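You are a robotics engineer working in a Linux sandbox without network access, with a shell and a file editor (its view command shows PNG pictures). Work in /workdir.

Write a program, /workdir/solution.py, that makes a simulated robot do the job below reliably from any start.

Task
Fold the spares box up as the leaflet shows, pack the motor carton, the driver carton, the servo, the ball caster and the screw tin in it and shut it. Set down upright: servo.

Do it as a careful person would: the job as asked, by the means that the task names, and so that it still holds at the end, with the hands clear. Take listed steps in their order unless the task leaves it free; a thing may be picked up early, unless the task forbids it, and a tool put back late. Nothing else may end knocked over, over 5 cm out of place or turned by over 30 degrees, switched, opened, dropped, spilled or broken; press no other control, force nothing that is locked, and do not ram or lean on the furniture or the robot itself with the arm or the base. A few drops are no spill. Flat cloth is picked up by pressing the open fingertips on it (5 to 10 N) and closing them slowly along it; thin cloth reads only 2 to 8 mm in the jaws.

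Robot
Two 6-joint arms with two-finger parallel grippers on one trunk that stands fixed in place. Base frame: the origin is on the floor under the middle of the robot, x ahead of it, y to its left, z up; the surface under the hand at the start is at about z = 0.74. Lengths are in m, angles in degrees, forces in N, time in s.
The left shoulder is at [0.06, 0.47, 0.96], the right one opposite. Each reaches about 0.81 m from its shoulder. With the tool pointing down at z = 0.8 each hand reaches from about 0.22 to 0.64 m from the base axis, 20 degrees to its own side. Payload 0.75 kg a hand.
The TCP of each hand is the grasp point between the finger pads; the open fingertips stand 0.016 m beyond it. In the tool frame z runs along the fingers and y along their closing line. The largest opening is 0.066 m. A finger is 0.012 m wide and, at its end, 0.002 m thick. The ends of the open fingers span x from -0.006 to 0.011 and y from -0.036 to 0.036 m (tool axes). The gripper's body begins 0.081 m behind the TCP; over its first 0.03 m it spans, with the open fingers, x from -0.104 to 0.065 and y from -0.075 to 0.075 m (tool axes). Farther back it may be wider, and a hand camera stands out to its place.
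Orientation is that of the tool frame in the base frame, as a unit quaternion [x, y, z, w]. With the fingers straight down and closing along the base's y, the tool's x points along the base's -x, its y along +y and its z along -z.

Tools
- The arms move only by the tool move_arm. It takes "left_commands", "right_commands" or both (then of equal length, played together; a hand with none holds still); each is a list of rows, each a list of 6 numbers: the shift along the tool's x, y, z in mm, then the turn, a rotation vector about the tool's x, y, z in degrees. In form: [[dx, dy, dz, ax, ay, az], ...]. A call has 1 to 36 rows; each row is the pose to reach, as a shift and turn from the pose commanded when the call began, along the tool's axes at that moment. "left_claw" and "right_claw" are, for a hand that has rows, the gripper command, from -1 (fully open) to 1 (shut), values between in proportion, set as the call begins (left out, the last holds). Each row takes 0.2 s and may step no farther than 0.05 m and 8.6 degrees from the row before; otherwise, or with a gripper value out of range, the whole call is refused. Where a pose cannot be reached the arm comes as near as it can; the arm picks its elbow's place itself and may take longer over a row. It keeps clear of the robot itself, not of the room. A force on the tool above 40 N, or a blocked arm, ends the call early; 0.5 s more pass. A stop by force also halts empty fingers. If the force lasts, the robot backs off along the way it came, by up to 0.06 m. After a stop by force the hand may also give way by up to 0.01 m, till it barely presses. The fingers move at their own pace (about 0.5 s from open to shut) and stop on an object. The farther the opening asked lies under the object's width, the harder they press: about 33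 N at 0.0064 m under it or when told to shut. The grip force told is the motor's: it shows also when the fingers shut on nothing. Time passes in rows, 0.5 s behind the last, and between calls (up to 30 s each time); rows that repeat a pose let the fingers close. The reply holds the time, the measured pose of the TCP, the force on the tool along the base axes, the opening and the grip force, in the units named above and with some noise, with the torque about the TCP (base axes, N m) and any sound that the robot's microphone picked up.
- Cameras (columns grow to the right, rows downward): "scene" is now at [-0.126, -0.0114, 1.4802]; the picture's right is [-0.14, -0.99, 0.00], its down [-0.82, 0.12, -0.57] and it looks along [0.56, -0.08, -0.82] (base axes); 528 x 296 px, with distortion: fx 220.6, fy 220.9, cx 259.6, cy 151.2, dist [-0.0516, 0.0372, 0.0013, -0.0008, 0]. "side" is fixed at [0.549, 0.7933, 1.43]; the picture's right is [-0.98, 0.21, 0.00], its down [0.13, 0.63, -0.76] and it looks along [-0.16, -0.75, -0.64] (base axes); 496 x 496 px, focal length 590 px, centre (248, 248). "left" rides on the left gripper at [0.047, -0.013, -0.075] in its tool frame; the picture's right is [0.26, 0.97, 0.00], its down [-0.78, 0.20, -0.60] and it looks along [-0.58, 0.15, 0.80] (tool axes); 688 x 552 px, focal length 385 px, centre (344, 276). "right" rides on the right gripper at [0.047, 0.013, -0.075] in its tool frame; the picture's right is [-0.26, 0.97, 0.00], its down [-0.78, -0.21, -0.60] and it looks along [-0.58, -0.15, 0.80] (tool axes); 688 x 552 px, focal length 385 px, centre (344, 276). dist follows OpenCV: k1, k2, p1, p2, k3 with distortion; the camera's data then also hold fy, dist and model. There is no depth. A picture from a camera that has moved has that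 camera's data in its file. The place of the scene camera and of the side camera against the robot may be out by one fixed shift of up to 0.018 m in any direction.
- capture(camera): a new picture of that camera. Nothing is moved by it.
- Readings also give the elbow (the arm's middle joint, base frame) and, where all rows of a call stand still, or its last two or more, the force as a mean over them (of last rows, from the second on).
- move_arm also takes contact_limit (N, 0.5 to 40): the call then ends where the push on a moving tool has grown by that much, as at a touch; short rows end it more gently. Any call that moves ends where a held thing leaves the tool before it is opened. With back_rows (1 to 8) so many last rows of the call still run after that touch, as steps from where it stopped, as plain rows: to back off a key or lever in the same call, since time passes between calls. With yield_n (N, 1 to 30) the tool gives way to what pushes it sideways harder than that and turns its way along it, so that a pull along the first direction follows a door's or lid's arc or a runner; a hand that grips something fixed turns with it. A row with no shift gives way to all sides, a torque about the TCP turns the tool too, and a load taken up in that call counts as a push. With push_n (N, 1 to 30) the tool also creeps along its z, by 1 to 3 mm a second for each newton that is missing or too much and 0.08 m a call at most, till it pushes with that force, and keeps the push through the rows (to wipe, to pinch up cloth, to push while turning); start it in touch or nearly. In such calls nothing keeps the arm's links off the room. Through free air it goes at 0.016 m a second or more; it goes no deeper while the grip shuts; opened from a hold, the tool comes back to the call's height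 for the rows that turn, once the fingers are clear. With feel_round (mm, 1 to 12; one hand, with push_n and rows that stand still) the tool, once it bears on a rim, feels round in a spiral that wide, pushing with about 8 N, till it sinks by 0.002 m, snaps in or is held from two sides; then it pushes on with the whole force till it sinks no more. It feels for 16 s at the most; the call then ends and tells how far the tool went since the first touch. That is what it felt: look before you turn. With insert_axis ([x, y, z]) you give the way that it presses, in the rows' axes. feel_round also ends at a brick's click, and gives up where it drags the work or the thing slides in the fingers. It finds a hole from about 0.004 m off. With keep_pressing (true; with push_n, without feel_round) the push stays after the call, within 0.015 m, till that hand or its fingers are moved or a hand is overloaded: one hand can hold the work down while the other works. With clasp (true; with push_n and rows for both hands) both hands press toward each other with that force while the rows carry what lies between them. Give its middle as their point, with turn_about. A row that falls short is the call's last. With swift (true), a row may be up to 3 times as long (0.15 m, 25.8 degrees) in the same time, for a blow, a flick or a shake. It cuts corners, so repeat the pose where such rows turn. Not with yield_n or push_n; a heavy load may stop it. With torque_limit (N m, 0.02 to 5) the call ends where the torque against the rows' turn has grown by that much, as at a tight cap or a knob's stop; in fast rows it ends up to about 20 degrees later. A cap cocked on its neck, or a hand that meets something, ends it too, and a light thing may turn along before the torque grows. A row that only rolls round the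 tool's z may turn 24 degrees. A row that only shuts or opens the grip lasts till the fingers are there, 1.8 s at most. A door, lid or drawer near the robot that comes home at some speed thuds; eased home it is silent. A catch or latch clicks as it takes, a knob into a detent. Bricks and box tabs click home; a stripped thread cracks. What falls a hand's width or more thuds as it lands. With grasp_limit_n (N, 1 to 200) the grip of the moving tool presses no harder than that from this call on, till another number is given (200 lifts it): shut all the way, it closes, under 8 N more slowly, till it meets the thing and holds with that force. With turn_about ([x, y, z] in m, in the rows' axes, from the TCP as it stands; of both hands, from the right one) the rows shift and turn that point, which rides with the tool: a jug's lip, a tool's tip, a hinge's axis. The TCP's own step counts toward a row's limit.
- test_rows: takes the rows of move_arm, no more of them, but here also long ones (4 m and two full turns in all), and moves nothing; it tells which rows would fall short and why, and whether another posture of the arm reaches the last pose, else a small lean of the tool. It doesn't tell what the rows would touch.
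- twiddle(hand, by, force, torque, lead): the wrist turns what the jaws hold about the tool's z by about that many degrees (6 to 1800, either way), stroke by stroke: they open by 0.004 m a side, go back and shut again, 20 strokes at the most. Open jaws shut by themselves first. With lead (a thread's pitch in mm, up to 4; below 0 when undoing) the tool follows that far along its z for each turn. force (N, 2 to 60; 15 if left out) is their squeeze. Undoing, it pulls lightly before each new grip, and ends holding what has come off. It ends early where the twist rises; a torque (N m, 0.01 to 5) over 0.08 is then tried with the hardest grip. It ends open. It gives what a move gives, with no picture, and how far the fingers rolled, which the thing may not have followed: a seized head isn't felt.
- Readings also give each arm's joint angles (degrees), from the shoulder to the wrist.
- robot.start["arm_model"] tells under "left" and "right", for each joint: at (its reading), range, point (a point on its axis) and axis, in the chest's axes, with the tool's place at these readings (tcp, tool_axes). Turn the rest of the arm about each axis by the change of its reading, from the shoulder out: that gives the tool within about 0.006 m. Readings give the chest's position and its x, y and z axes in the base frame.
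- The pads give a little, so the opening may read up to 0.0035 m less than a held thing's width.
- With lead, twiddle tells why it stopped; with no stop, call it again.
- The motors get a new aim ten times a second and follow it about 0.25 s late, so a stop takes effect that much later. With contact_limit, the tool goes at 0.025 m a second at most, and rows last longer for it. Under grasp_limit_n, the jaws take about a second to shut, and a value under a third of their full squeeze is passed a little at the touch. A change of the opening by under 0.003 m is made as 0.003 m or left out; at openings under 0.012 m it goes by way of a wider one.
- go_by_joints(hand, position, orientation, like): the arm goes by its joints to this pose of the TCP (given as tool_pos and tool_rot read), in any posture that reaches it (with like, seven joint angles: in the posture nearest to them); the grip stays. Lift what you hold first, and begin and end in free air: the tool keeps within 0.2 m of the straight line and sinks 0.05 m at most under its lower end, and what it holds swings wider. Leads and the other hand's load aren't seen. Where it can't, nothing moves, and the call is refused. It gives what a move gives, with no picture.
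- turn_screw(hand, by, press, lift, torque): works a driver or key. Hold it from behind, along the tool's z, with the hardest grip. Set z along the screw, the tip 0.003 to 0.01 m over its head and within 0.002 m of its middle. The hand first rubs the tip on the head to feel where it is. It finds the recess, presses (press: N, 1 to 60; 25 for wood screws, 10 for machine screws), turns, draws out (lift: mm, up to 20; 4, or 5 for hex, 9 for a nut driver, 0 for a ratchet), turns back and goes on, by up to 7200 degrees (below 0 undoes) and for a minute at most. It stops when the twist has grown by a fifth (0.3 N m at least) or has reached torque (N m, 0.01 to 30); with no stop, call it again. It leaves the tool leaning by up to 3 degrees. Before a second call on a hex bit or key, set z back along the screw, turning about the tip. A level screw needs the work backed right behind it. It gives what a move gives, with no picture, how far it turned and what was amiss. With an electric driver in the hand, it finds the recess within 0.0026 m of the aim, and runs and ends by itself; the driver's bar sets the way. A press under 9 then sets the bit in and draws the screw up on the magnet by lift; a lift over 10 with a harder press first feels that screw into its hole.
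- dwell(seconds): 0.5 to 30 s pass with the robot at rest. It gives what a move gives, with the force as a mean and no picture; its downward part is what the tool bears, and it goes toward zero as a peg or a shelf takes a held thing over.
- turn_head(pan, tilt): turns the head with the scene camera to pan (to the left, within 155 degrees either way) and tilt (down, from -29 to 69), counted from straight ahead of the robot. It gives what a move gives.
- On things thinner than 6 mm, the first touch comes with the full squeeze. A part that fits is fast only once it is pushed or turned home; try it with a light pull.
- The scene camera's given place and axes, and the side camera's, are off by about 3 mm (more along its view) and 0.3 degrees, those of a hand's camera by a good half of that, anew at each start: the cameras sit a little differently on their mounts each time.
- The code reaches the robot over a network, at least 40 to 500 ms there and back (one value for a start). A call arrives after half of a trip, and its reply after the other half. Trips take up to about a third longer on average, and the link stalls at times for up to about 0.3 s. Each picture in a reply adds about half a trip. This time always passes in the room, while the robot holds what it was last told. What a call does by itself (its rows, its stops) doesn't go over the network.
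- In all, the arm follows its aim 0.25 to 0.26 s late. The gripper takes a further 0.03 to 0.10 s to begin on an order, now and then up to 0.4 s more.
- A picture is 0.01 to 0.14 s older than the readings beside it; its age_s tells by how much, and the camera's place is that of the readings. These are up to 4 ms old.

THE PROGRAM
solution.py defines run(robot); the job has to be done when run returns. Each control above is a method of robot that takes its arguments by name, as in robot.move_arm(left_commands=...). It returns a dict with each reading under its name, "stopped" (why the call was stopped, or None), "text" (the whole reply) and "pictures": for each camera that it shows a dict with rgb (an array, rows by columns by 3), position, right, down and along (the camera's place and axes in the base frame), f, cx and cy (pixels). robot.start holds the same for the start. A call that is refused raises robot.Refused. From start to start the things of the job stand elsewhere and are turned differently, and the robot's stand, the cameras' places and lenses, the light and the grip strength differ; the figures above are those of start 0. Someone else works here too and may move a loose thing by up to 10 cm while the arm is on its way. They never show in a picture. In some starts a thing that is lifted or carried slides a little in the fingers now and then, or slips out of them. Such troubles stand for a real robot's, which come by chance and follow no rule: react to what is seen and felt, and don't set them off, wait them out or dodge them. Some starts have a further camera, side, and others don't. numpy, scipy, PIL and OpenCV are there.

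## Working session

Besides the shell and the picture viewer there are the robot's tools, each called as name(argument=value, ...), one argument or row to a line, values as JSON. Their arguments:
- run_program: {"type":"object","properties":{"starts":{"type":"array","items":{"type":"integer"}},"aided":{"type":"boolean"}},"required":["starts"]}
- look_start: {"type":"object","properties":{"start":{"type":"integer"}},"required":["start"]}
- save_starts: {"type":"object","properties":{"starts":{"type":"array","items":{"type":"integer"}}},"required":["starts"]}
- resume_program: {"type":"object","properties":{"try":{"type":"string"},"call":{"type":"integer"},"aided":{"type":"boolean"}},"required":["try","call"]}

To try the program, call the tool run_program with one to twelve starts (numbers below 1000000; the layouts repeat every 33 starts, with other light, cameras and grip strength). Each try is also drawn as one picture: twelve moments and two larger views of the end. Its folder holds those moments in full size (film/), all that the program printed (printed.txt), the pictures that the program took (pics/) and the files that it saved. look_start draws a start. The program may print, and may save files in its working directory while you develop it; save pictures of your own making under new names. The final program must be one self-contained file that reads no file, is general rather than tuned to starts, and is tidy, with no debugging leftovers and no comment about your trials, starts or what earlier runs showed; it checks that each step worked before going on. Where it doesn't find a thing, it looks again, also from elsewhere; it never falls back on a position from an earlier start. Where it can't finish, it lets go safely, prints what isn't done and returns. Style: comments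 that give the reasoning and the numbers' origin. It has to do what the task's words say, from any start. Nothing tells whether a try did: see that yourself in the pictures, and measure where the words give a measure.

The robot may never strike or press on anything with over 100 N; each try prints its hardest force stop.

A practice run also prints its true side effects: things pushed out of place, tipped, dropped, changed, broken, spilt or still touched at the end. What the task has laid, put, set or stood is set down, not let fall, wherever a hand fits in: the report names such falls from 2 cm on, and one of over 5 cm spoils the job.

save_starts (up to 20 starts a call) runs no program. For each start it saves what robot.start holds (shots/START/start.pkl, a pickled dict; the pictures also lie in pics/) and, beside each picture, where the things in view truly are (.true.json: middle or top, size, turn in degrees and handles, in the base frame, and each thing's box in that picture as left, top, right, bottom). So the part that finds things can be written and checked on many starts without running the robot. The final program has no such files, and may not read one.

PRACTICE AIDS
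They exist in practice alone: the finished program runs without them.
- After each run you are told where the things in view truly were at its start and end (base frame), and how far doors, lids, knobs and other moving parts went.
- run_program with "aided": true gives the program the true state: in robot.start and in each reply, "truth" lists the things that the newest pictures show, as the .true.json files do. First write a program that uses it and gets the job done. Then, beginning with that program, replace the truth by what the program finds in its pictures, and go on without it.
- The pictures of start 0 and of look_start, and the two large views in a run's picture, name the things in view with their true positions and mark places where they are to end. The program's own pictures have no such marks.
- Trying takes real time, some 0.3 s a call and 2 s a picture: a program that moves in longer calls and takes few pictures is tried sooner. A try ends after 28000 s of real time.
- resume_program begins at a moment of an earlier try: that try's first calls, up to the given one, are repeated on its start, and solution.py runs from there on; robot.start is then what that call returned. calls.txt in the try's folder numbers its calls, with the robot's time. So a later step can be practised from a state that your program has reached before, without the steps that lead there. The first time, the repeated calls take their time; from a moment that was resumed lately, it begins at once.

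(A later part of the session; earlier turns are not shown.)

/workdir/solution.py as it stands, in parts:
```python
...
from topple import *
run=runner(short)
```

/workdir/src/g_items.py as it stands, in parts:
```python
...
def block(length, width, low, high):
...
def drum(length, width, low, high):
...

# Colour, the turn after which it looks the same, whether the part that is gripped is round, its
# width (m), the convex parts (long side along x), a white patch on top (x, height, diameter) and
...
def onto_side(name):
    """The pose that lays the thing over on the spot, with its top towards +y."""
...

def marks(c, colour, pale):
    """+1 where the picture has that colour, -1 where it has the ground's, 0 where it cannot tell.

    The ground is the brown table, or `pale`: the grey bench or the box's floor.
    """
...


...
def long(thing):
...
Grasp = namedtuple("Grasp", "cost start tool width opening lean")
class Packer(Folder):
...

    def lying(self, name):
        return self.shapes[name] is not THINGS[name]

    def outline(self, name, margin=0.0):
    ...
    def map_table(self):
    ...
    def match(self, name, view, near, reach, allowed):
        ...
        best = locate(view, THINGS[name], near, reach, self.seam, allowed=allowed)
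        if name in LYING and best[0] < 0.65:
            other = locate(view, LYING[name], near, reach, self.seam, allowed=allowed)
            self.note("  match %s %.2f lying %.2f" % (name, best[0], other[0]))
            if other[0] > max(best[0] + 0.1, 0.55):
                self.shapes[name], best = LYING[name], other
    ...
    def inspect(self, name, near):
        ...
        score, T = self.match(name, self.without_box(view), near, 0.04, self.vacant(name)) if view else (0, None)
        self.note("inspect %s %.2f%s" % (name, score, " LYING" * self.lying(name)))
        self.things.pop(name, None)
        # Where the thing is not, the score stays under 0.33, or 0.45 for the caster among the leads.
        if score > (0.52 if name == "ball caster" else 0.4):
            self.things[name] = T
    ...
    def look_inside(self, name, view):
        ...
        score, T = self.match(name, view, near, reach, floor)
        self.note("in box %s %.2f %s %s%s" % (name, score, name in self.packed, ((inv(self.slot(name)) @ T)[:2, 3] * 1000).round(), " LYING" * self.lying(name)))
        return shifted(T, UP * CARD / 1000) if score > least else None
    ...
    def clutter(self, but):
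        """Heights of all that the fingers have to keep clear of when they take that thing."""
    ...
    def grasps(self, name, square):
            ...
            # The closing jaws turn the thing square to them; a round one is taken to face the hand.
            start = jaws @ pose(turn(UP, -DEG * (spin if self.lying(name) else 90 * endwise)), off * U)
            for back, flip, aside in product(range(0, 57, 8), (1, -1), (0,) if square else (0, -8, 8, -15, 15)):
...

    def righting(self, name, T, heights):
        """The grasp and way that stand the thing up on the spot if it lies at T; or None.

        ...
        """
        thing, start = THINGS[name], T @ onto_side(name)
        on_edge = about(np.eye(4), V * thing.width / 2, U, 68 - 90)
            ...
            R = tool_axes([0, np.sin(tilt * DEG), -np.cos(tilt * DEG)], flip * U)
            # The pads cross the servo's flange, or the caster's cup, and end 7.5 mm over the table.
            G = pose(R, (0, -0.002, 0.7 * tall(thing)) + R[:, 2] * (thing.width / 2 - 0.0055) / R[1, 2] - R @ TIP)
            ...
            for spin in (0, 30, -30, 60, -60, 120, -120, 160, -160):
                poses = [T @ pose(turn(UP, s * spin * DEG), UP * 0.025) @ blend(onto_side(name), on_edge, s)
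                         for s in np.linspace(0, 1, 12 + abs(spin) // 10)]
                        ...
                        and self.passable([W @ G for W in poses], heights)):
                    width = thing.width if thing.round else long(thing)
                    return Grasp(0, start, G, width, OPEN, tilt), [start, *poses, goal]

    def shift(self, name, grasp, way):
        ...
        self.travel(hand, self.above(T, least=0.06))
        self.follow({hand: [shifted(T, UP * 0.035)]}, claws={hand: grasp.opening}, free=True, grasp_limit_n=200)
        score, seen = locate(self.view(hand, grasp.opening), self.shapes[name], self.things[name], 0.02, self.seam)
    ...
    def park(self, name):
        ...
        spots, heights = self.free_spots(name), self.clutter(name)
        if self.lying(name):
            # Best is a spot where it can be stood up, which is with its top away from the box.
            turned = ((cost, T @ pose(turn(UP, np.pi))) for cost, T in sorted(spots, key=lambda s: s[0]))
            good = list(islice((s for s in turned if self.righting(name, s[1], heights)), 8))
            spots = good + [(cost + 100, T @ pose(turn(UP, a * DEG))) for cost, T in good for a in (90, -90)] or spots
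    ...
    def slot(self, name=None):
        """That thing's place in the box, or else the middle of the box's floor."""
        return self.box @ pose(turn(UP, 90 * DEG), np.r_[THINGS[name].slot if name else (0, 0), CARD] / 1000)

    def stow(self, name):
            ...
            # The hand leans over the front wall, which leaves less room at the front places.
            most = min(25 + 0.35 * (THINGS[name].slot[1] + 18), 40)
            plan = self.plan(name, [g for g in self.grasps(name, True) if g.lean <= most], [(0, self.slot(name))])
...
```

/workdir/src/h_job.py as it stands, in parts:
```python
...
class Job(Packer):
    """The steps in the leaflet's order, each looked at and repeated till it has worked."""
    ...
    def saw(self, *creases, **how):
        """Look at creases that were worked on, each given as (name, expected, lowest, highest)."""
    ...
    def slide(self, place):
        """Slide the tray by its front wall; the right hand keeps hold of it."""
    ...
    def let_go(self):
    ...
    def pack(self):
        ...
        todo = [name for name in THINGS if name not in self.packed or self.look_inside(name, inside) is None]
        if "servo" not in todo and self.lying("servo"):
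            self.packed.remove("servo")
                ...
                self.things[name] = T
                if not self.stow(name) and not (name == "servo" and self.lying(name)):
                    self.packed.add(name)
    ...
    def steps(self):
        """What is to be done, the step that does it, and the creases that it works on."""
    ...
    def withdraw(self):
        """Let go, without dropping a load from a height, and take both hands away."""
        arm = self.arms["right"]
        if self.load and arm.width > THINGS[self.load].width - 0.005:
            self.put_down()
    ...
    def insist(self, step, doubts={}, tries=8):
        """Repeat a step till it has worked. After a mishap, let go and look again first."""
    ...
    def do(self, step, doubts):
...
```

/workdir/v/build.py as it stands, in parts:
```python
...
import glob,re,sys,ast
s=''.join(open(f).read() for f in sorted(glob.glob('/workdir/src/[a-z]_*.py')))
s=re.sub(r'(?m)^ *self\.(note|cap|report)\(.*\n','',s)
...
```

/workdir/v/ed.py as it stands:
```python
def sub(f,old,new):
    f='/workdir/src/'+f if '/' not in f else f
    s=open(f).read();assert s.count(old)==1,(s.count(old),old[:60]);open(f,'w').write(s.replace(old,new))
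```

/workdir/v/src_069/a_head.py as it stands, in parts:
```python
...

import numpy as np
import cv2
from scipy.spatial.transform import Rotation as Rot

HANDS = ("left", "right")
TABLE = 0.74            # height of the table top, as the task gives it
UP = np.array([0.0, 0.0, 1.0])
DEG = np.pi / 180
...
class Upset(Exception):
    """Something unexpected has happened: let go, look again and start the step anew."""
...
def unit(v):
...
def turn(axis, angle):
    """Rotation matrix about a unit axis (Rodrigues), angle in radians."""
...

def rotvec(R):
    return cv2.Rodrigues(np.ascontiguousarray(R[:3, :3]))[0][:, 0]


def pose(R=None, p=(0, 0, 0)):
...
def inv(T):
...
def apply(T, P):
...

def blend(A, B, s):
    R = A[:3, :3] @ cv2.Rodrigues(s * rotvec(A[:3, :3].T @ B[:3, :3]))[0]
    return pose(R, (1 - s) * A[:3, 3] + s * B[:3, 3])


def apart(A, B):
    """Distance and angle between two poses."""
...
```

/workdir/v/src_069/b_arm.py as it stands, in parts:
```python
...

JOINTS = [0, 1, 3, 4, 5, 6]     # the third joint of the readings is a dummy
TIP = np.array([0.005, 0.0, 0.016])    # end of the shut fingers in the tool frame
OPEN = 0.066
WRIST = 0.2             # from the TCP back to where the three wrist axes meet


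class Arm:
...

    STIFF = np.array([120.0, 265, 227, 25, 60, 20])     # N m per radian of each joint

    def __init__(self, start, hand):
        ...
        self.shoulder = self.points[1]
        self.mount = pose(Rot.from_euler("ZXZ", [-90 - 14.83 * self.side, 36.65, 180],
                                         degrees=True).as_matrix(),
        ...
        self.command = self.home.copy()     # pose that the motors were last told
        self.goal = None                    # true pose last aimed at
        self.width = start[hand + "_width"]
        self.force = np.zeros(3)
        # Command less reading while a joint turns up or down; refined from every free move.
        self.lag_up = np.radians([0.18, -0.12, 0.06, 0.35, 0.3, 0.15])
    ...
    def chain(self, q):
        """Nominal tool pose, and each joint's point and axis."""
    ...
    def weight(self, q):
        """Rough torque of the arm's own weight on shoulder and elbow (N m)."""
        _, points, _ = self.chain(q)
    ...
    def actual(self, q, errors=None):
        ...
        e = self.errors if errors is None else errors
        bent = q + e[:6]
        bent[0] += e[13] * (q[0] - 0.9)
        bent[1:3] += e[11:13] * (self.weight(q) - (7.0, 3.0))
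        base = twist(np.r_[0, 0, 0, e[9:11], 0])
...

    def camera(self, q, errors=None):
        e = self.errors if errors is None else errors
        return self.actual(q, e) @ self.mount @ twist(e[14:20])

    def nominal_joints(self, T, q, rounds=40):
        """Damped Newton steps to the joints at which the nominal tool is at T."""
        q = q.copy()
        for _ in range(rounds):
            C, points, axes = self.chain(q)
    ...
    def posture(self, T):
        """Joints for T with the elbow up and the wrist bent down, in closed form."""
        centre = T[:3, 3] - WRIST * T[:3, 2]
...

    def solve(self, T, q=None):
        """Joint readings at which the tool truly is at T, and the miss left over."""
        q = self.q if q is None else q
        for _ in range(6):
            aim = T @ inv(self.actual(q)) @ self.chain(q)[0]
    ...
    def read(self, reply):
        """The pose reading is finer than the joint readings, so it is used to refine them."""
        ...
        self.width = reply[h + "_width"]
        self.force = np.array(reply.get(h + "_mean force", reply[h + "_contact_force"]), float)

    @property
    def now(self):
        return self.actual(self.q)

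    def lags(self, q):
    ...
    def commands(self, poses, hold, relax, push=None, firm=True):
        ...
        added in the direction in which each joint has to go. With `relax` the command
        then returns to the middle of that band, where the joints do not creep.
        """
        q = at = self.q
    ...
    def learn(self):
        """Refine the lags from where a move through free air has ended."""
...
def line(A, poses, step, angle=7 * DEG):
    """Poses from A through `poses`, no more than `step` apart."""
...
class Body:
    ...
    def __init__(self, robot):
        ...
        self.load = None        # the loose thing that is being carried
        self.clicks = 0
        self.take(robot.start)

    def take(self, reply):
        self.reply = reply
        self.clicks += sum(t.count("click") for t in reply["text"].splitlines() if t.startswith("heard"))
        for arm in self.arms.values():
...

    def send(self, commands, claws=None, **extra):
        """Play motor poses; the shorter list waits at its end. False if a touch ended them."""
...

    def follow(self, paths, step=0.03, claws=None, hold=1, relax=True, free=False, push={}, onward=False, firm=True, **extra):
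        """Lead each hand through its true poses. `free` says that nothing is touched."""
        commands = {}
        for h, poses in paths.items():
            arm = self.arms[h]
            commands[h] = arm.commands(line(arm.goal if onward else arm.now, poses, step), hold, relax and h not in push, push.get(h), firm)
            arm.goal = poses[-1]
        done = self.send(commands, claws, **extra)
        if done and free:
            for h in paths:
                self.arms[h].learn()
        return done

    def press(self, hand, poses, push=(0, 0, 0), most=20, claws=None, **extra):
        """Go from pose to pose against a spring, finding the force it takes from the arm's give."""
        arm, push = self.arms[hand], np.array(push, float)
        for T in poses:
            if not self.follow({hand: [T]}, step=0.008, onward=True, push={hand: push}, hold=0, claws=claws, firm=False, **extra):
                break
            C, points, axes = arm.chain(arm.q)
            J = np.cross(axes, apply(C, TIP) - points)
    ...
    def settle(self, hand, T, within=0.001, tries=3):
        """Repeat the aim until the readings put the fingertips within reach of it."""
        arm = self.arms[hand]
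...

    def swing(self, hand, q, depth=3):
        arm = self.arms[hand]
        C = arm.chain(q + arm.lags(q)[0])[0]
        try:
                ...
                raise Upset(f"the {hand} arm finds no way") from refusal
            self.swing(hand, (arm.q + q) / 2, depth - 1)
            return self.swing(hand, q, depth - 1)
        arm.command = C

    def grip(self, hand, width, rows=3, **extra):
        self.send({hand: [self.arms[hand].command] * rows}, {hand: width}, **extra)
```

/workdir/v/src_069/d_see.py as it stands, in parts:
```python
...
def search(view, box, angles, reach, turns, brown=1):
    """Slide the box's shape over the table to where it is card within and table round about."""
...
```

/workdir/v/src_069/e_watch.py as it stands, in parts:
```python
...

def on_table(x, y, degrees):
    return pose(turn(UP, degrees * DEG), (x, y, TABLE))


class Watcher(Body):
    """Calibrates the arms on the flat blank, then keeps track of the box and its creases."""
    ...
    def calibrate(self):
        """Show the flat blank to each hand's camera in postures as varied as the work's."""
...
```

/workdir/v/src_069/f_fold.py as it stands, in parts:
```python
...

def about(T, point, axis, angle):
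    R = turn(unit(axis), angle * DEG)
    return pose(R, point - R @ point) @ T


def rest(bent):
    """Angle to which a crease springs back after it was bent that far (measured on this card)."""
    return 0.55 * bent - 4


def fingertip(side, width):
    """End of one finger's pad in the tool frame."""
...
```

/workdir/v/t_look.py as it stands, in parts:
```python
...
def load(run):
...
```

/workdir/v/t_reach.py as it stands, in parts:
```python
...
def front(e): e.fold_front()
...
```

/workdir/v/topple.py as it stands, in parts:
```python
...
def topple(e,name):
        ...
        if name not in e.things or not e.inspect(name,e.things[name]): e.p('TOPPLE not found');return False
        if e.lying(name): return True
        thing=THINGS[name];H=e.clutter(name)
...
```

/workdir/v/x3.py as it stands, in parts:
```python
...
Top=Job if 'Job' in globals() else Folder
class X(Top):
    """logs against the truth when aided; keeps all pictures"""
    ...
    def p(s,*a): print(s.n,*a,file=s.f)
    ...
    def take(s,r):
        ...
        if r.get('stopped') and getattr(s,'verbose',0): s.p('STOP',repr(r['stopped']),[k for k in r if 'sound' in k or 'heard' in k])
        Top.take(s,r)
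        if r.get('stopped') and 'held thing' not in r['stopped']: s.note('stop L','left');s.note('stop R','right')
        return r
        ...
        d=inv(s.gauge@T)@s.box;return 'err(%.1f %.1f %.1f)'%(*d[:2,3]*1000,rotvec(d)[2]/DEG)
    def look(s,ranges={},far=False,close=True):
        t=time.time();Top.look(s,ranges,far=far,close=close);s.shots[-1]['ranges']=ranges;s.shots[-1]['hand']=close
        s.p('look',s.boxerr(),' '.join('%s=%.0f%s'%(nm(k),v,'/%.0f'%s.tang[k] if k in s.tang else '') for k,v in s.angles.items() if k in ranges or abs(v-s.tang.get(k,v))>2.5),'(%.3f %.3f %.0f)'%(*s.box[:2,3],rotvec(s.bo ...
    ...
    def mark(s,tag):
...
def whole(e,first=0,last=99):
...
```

View /workdir/pics/t.png

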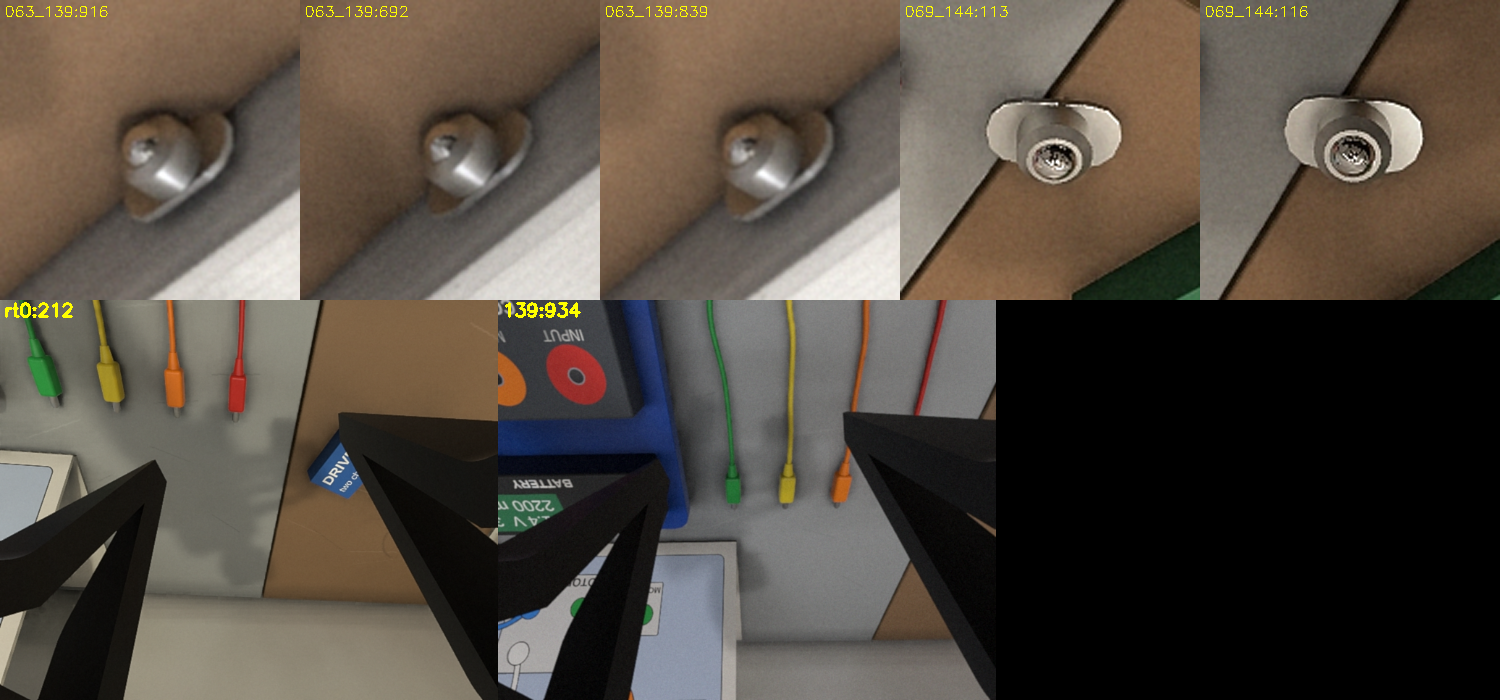

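```bash
cd /workdir/v; cat > e.py <<'EOF'
from ed import sub
import re
f='g_items.py'
s=open('/workdir/src/'+f).read()
a=s.index("# Colour, the turn after");b=s.index("def marks(")
s=s[:a]+'''# Colour; the turn after which it looks the same; whether the part that is gripped is round, and its
# width (m); the convex parts (long side along x); a white patch on top (x, height, diameter); and the
# score from which a close view is believed, which is above what shadows and the leads can reach.
Thing = namedtuple("Thing", "colour period round width parts patch least")
THINGS = {
    "screw tin": Thing("red", 1, True, 0.042, [drum(42, 42, 0, 20)], (0, 20, 23), 0.4),
    "ball caster": Thing("metal", 180, True, 0.025, [drum(46, 27, 0, 2), drum(25, 25, 0, 18)], None, 0.52),
    "motor carton": Thing("green", 180, False, 0.030, [block(70, 30, 0, 30)], None, 0.4),
    "driver carton": Thing("blue", 180, False, 0.042, [block(55, 42, 0, 18)], None, 0.4),
    "servo": Thing("black", 360, False, 0.020, [block(40, 20, 0, 26), block(54, 20, 18, 20)], (10.5, 31, 20), 0.4),
}
# Two of them can stay on a side after a slip; their tops then point along y. The caster's upright
# faces mirror the table, so that only the upper edges of its flange and of its cup show.
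ON_SIDE = pose(turn(U, -90 * DEG), (0, -0.0155, 0.01))
LYING = {
    "servo": Thing("black", 360, False, 0.031, [apply(ON_SIDE, part) for part in THINGS["servo"].parts], None, 0.5),
    "ball caster": Thing("metal", 360, False, 0.022,
                         [block(44, 3, 22, 26) - 0.0095 * V, block(18, 13, 22, 26) - 0.0015 * V], None, 0.62),
}
# Places in the box (mm). They leave room for the fingers between the columns and for the lid's flap
# in front. The rear ones are filled first, since the hand leans over the front ones.
SLOTS = {"screw tin": (-46, 40), "ball caster": (6, 42), "motor carton": (52, 10),
         "driver carton": (-46, -18), "servo": (6, -18)}
GRIP = 20               # N: enough against sliding, and gentle with the cartons


'''+s[b:]
open('/workdir/src/'+f,'w').write(s)
sub(f,'''    def lying(self, name):
        return self.shapes[name] is not THINGS[name]
''','''    def toppled(self, name):
        """Whether it has to be stood up again. Only the servo must stand; the caster may lie."""
        return name == "servo" and self.shapes[name] is not THINGS[name]
''')
sub(f,'''        if name in LYING and best[0] < 0.65:''','''        if name in LYING and best[0] < 0.7:''')
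sub(f,'''max(best[0] + 0.1, 0.55):''','''max(best[0] + 0.1, LYING[name].least):''')
sub(f,'''" LYING" * self.lying(name)))
        self.things.pop(name, None)
        # Where the thing is not, the score stays under 0.33, or 0.45 for the caster among the leads.
        if score > (0.52 if name == "ball caster" else 0.4):''','''" LYING" * (self.shapes[name] is not THINGS[name])))
        self.things.pop(name, None)
        if score > self.shapes[name].least:''')
sub(f,'''.round(), " LYING" * self.lying(name)))''','''.round(), " LYING" * (self.shapes[name] is not THINGS[name])))''')
sub(f,'''(spin if self.lying(name) else''','''(spin if self.toppled(name) else''')
sub(f,'''    def righting(self, name, T, heights):
        """The grasp and way that stand the thing up on the spot if it lies at T; or None.''','''    def righting(self, T, heights):
        """The grasp and way that stand the servo up on the spot if it lies at T; or None.''')
sub(f,'''thing, start = THINGS[name], T @ onto_side(name)''','''thing, start = THINGS["servo"], T @ ON_SIDE''')
sub(f,'''the servo's flange, or the caster's cup, and end''','''its flange and end''')
sub(f,'''blend(onto_side(name), on_edge, s)''','''blend(ON_SIDE, on_edge, s)''')
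sub(f,'''                    width = thing.width if thing.round else long(thing)
                    return Grasp(0, start, G, width, OPEN, tilt), [start, *poses, goal]''','''                    return Grasp(0, start, G, long(thing), OPEN, tilt), [start, *poses, goal]''')
sub(f,'''        if self.lying(name):
            # Best is''','''        if self.toppled(name):
            # Best is''')
sub(f,'''self.righting(name, s[1], heights)''','''self.righting(s[1], heights)''')
sub(f,'''np.r_[THINGS[name].slot if name else (0, 0), CARD]''','''np.r_[SLOTS.get(name, (0, 0)), CARD]''')
sub(f,'''        if self.lying(name):
            plan = self.righting(name, self.things[name], self.clutter(name))''','''        if self.toppled(name):
            plan = self.righting(self.things[name], self.clutter(name))''')
sub(f,'''(THINGS[name].slot[1] + 18)''','''(SLOTS[name][1] + 18)''')
sub(f,'''        if self.lying(name):
            self.shapes[name], self.things[name]''','''        if self.toppled(name):
            self.shapes[name], self.things[name]''')
f='h_job.py'
sub(f,'''if "servo" not in todo and self.lying("servo"):''','''if "servo" not in todo and self.toppled("servo"):''')
sub(f,'''not (name == "servo" and self.lying(name)):''','''not self.toppled(name):''')
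sub(f,'''THINGS[self.load].width - 0.005''','''self.shapes[self.load].width - 0.005''')
EOF
python e.py; grep -n "lying(\|TIPPY\|onto_side" ../src/*.py
python - <<'EOF'
s=open('topple.py').read()
s=s.replace("e.lying(name)","(e.shapes[name] is not THINGS[name])")
s+='''
def full(e):
    """whole job; servo and/or caster are laid over just before packing"""
    whole_to(e,0,8)
    e.insist(lambda: e.pack() and False or True) if False else None
    place=e.place('pack');e.slide(place);e.let_go();e.saw();e.map_table()
    for name in ('servo','ball caster'):
        try: topple(e,name)
        except Upset as m: e.p('UPSET in topple',m);e.withdraw()
        e.shapes[name]=THINGS[name]
    e.mark('toppled');whole(e,9)
def whole_to(e,first,last):
    e.calibrate();e.mark('calibrated')
    for k,(text,step,doubts) in enumerate(e.steps()):
        if first<=k<=last: e.do(step,doubts);e.mark('%d %s'%(k,text))
'''
s=s.replace("    e.insist(lambda: e.pack() and False or True) if False else None\n","")
open('topple.py','w').write(s)
EOF
sed -i 's/runner(short)/runner(full)/' ../solution.py; python -c "
from topple import *
e=X.__new__(X)
print([t for t,_,_ in Job.steps(e)])"
```

```text
['raise the near side wall', 'raise the far side wall', 'turn the far ears in', 'turn the near ears in', 'roll the front wall over and lock it', 'crease the back wall', "crease the lid's near wing", "crease the lid's far wing", "crease the lid's flap", 'pack the five things', 'shut the lid']
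```

```bash
cd /workdir/v; cp -r ../src src_070; cat > e.py <<'EOF'
from ed import sub
f='a_head.py'
sub(f,'''import re
from collections''','''"""Fold the spares box from its flat blank, pack the five things into it and shut it.

The arms' readings are some degrees off, so they are first calibrated by showing the flat blank to
the hands' cameras. From then on a model of the blank is fitted to the pictures after every step,
and a step is repeated until the pictures, the jaws' opening or a click show that it has worked.

The card springs back by about half of each bend. So every crease is bent well past its place and
held there for a while, until it stays by itself. The order is the leaflet's: side walls, ears,
front wall, contents, lid. The lid's creases are only prepared early, while the box is still empty
and may be tipped.

Poses are 4 x 4 matrices in the base frame, in metres. Places on the box are in the box's frame,
in millimetres. Angles are in degrees unless they are multiplied by DEG.
"""
import re
from collections''')
sub(f,'''import numpy as np
import cv2
''','''import cv2
import numpy as np
''')
sub(f,'''def rotvec(R):
''','''def rotvec(R):
    """Rotation vector (radians) of a rotation matrix or a pose."""
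''')
sub(f,'''def blend(A, B, s):
''','''def blend(A, B, s):
    """The pose that lies the share s of the way from A to B."""
''')
sub(f,'''def apart(A, B):''','''def about(T, point, axis, angle):
    """The pose T, turned about an axis through a point."""
    R = turn(unit(axis), angle * DEG)
    return pose(R, point - R @ point) @ T


def on_table(x, y, angle):
    return pose(turn(UP, angle * DEG), (x, y, TABLE))


def apart(A, B):''')
sub('f_fold.py','''def about(T, point, axis, angle):
    R = turn(unit(axis), angle * DEG)
    return pose(R, point - R @ point) @ T


''','')
sub('e_watch.py','''def on_table(x, y, degrees):
    return pose(turn(UP, degrees * DEG), (x, y, TABLE))


''','')

f='b_arm.py'
sub(f,'''JOINTS = [0, 1, 3, 4, 5, 6]     # the third joint of the readings is a dummy
TIP = np.array([0.005, 0.0, 0.016])    # end of the shut fingers in the tool frame
OPEN = 0.066
WRIST = 0.2             # from the TCP back to where the three wrist axes meet
''','''JOINTS = [0, 1, 3, 4, 5, 6]             # the third joint of the readings is a dummy
TIP = np.array([0.005, 0.0, 0.016])     # end of the shut fingers in the tool frame
OPEN = 0.066                            # the jaws' largest opening
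WRIST = 0.2                             # from the TCP back to where the three wrist axes meet
FULL = 200                              # this grasp limit lifts the limit
''')
sub(f,'''    STIFF = np.array([120.0, 265, 227, 25, 60, 20])     # N m per radian of each joint
''','''    # N m per radian of each joint, measured from how far the tool gives under a load.
    STIFF = np.array([120.0, 265, 227, 25, 60, 20])
''')
sub(f,'''        self.mount = pose(Rot.from_euler''','''        # The camera's seat on the gripper, as the task describes it.
        self.mount = pose(Rot.from_euler''')
sub(f,'''        self.goal = None                    # true pose last aimed at
''','''        self.goal = None                    # true pose last aimed at
        self.aim = None                     # its joints, and which way and how far each turned last
''')
sub(f,'''        self.force = np.zeros(3)
''','')
sub(f,'''        self.force = np.array(reply.get(h + "_mean force", reply[h + "_contact_force"]), float)
''','')
sub(f,'''        """Rough torque of the arm's own weight on shoulder and elbow (N m)."""''',
'''        """Rough torque of the arm's own weight (0.7, 0.75 and 1.9 kg) on shoulder and elbow, in N m."""''')
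sub(f,'''        bent = q + e[:6]
''','''        bent = q + e[:6]
        # The errors that vary are counted from a posture in the middle of the work.
''')
sub(f,'''    def camera(self, q, errors=None):
''','''    def camera(self, q, errors=None):
        """True pose of the hand's camera at the joint readings q."""
''')
sub(f,'''    def nominal_joints(self, T, q, rounds=40):
        """Damped Newton steps to the joints at which the nominal tool is at T."""
        q = q.copy()
        for _ in range(rounds):''','''    def nominal_joints(self, T, q):
        """Damped Newton steps to the joints at which the nominal tool is at T."""
        for _ in range(40):''')
sub(f,'''        """Joints for T with the elbow up and the wrist bent down, in closed form."""''',
'''        """Joints for T with the elbow up and the wrist bent down: first the wrist's place, then its turn."""''')
sub(f,'''    def solve(self, T, q=None):
        """Joint readings at which the tool truly is at T, and the miss left over."""
        q = self.q if q is None else q
''','''    def solve(self, T, q):
        """Joint readings near q at which the tool truly is at T, and the miss left over."""
''')
sub(f,'''    def now(self):
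''','''    def now(self):
        """Where the tool truly is."""
''')
sub(f,'''        then returns to the middle of that band, where the joints do not creep.
        """''','''        then returns to the middle of that band, where the joints do not creep. For a `push`
        (N) the command also leads by as much as the joints give under it, and if the push is
        to be `firm`, the shoulder's friction is overcome as well.
        """''')
sub(f,'''        self.clicks = 0
''','''        self.clicks = 0         # how many have been heard
''')
sub(f,'''    def take(self, reply):
        self.reply = reply
''','''    def take(self, reply):
        """Take in the readings and sounds of a reply."""
''')
sub(f,'''    def follow(self, paths, step=0.03, claws=None, hold=1, relax=True, free=False, push={}, onward=False, firm=True, **extra):
        """Lead each hand through its true poses. `free` says that nothing is touched."""
        commands = {}
        for h, poses in paths.items():
            arm = self.arms[h]
            commands[h] = arm.commands(line(arm.goal if onward else arm.now, poses, step), hold, relax and h not in push, push.get(h), firm)
            arm.goal = poses[-1]
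        done = self.send(commands, claws, **extra)
        if done and free:
            for h in paths:
                self.arms[h].learn()
        return done

    def press(self, hand, poses, push=(0, 0, 0), most=20, claws=None, **extra):
        """Go from pose to pose against a spring, finding the force it takes from the arm's give."""
        arm, push = self.arms[hand], np.array(push, float)
        for T in poses:
            if not self.follow({hand: [T]}, step=0.008, onward=True, push={hand: push}, hold=0, claws=claws, firm=False, **extra):
                break
''','''    def follow(self, hand, poses, step=0.03, width=None, hold=1, relax=True, push=None, firm=True,
               onward=False, free=False, **extra):
        """Lead the hand through true poses, by `step` a row, and `hold` the last for so many rows.

        The jaws go to `width`. The way starts where the hand is, or `onward` from its last aim.
        `free` says that nothing is touched, so that the miss at the end tells of the friction.
        """
        arm = self.arms[hand]
        way = line(arm.goal if onward else arm.now, poses, step)
        arm.goal = poses[-1]
        self.send(hand, arm.commands(way, hold, relax and push is None, push, firm), width, **extra)
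        if free:
            arm.learn()

    def press(self, hand, poses, push, most=20, width=None):
        """Go from pose to pose against a spring. The force that it takes (up to `most`) is found from
        the arm's give, which is far steadier than the force readings, and is returned."""
        arm, push = self.arms[hand], np.array(push, float)
        for T in poses:
            self.follow(hand, [T], step=0.008, width=width, hold=0, push=push, firm=False, onward=True)
''')
s=open('/workdir/src/'+f).read()
a=s.index("    def send(self");b=s.index("    def follow(self")
s=s[:a]+'''    def send(self, hand, commands, width=None, **extra):
        """Play motor poses, in as many calls as it takes. A touch ends them if `extra` asks for that."""
        arm = self.arms[hand]
        if width is not None:
            extra[hand + "_claw"] = float(np.clip(1 - 2 * width / OPEN, -1, 1))
        while commands:
            # A call takes 36 rows, and a row may step 0.05 m and 8.6 degrees.
            rows = line(arm.command, commands, 0.048, 8.3 * DEG)
            rows, commands = rows[:36], rows[36:]
            steps = [inv(arm.command) @ row for row in rows]
            arm.command = rows[-1]
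            extra[hand + "_commands"] = [np.r_[E[:3, 3] * 1000, rotvec(E) / DEG].tolist() for E in steps]
            reply = self.take(self.robot.move_arm(**extra))
            why = reply["stopped"] or ("out of reach" in reply["text"] and "a pose is out of reach")
            if why:
                # After a stop the robot aims both hands at where they are.
                for stopped in self.arms.values():
                    stopped.command = stopped.chain(stopped.q)[0]
                row = re.search(r"stopped in row (\\d+)", reply["text"])
                # Card that slides between the pads is reported as lost; the move goes on.
                if "held thing" in why and row and not self.load:
                    commands = rows[int(row[1]) - 1:] + commands
                elif "contact_limit" in extra and "held thing" not in why:
                    return
                else:
                    raise Upset(why)

'''+s[b:]
open('/workdir/src/'+f,'w').write(s)
sub(f,'''        """Repeat the aim until the readings put the fingertips within reach of it."""''','''        """Repeat the aim until the readings put the fingertips on it. True if they were found there."""''')
sub(f,'''    def swing(self, hand, q, depth=3):
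''','''    def swing(self, hand, q, depth=3):
        """Go to these joint readings."""
''')
sub(f,'''            self.swing(hand, (arm.q + q) / 2, depth - 1)
            return self.swing(hand, q, depth - 1)
        arm.command = C

    def grip(self, hand, width, rows=3, **extra):
        self.send({hand: [self.arms[hand].command] * rows}, {hand: width}, **extra)''','''            self.swing(hand, (arm.q + q) / 2, depth - 1)
            self.swing(hand, q, depth - 1)
        else:
            arm.command = C

    def grip(self, hand, width, rows=3, **extra):
        """Move the jaws alone; they need about three rows for their whole way."""
        self.send(hand, [self.arms[hand].command] * rows, width, **extra)''')
EOF
python e.py; grep -n "follow({" ../src/*.py | grep -v "follow({\(hand\|\"left\"\|\"right\"\): " ; grep -n 'follow({[^}]*"left"[^}]*"right"' ../src/*.py; grep -c "follow({" ../src/*.py; grep -n "\.force\|\.reply" ../src/*.py
```

```text
../src/a_head.py:0
../src/b_arm.py:1
../src/c_box.py:0
../src/d_see.py:0
../src/e_watch.py:2
../src/f_fold.py:48
../src/g_items.py:6
../src/h_job.py:1
```

```bash
cd /workdir/v; cat > e.py <<'EOF'
import ast,glob,re
for f in sorted(glob.glob('/workdir/src/[a-z]_*.py')):
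    s=open(f).read();lines=s.splitlines(True);off=[0]
    for l in lines: off.append(off[-1]+len(l.encode()))
    pos=lambda n:(off[n.lineno-1]+n.col_offset,off[n.end_lineno-1]+n.end_col_offset)
    b=s.encode();edits=[]
    for n in ast.walk(ast.parse(s)):
        if isinstance(n,ast.Call) and isinstance(n.func,ast.Attribute) and n.func.attr in('follow','press'):
            if n.func.attr=='follow' and isinstance(n.args[0],ast.Dict):
                d=n.args[0];assert len(d.keys)==1
                edits+=[(pos(d)[0],pos(d)[0]+1,b''),(pos(d.keys[0])[1],pos(d.keys[0])[1]+1,b','),(pos(d)[1]-1,pos(d)[1],b'')]
            for k in n.keywords:
                if k.arg in('claws','push') and isinstance(k.value,ast.Dict):
                    d=k.value
                    edits+=[(pos(k)[0],pos(d.values[0])[0],b'width=' if k.arg=='claws' else b'push='),(pos(d)[1]-1,pos(d)[1],b'')]
    for a,e,t in sorted(edits,reverse=True): b=b[:a]+t+b[e:]
    s=b.decode().replace('grasp_limit_n=200','grasp_limit_n=FULL');ast.parse(s);open(f,'w').write(s)
s=open('x3.py').read()
s=s.replace("        Top.take(s,r)\n","        Top.take(s,r);s.reply=r\n        for h,a in s.arms.items(): a.force=np.array(r.get(h+'_mean force',r[h+'_contact_force']),float)\n")
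s=s.replace("def look(s,ranges={},far=False,close=True):\n        t=time.time();","def look(s,ranges=None,far=False,close=True):\n        ranges=ranges or {};t=time.time();")
open('x3.py','w').write(s)
EOF
python e.py; grep -n "claws\|push={" ../src/*.py; awk 'length>120 && !/self\.note/ {print FILENAME": "FNR}' ../src/*.py
```

```text
../src/f_fold.py:112:        self.roll(hand, (91.5 * s, 0), -s * V, np.linspace(0, roll, 10)[1:], push={hand: -UP * 3})
../src/f_fold.py:133:        self.roll(hand, (middle, 0), -s * V, np.linspace(0, roll, 10)[1:], push={hand: -UP * 5})
../src/e_watch.py: 259
../src/f_fold.py: 57
../src/h_job.py: 246
../src/h_job.py: 248
```

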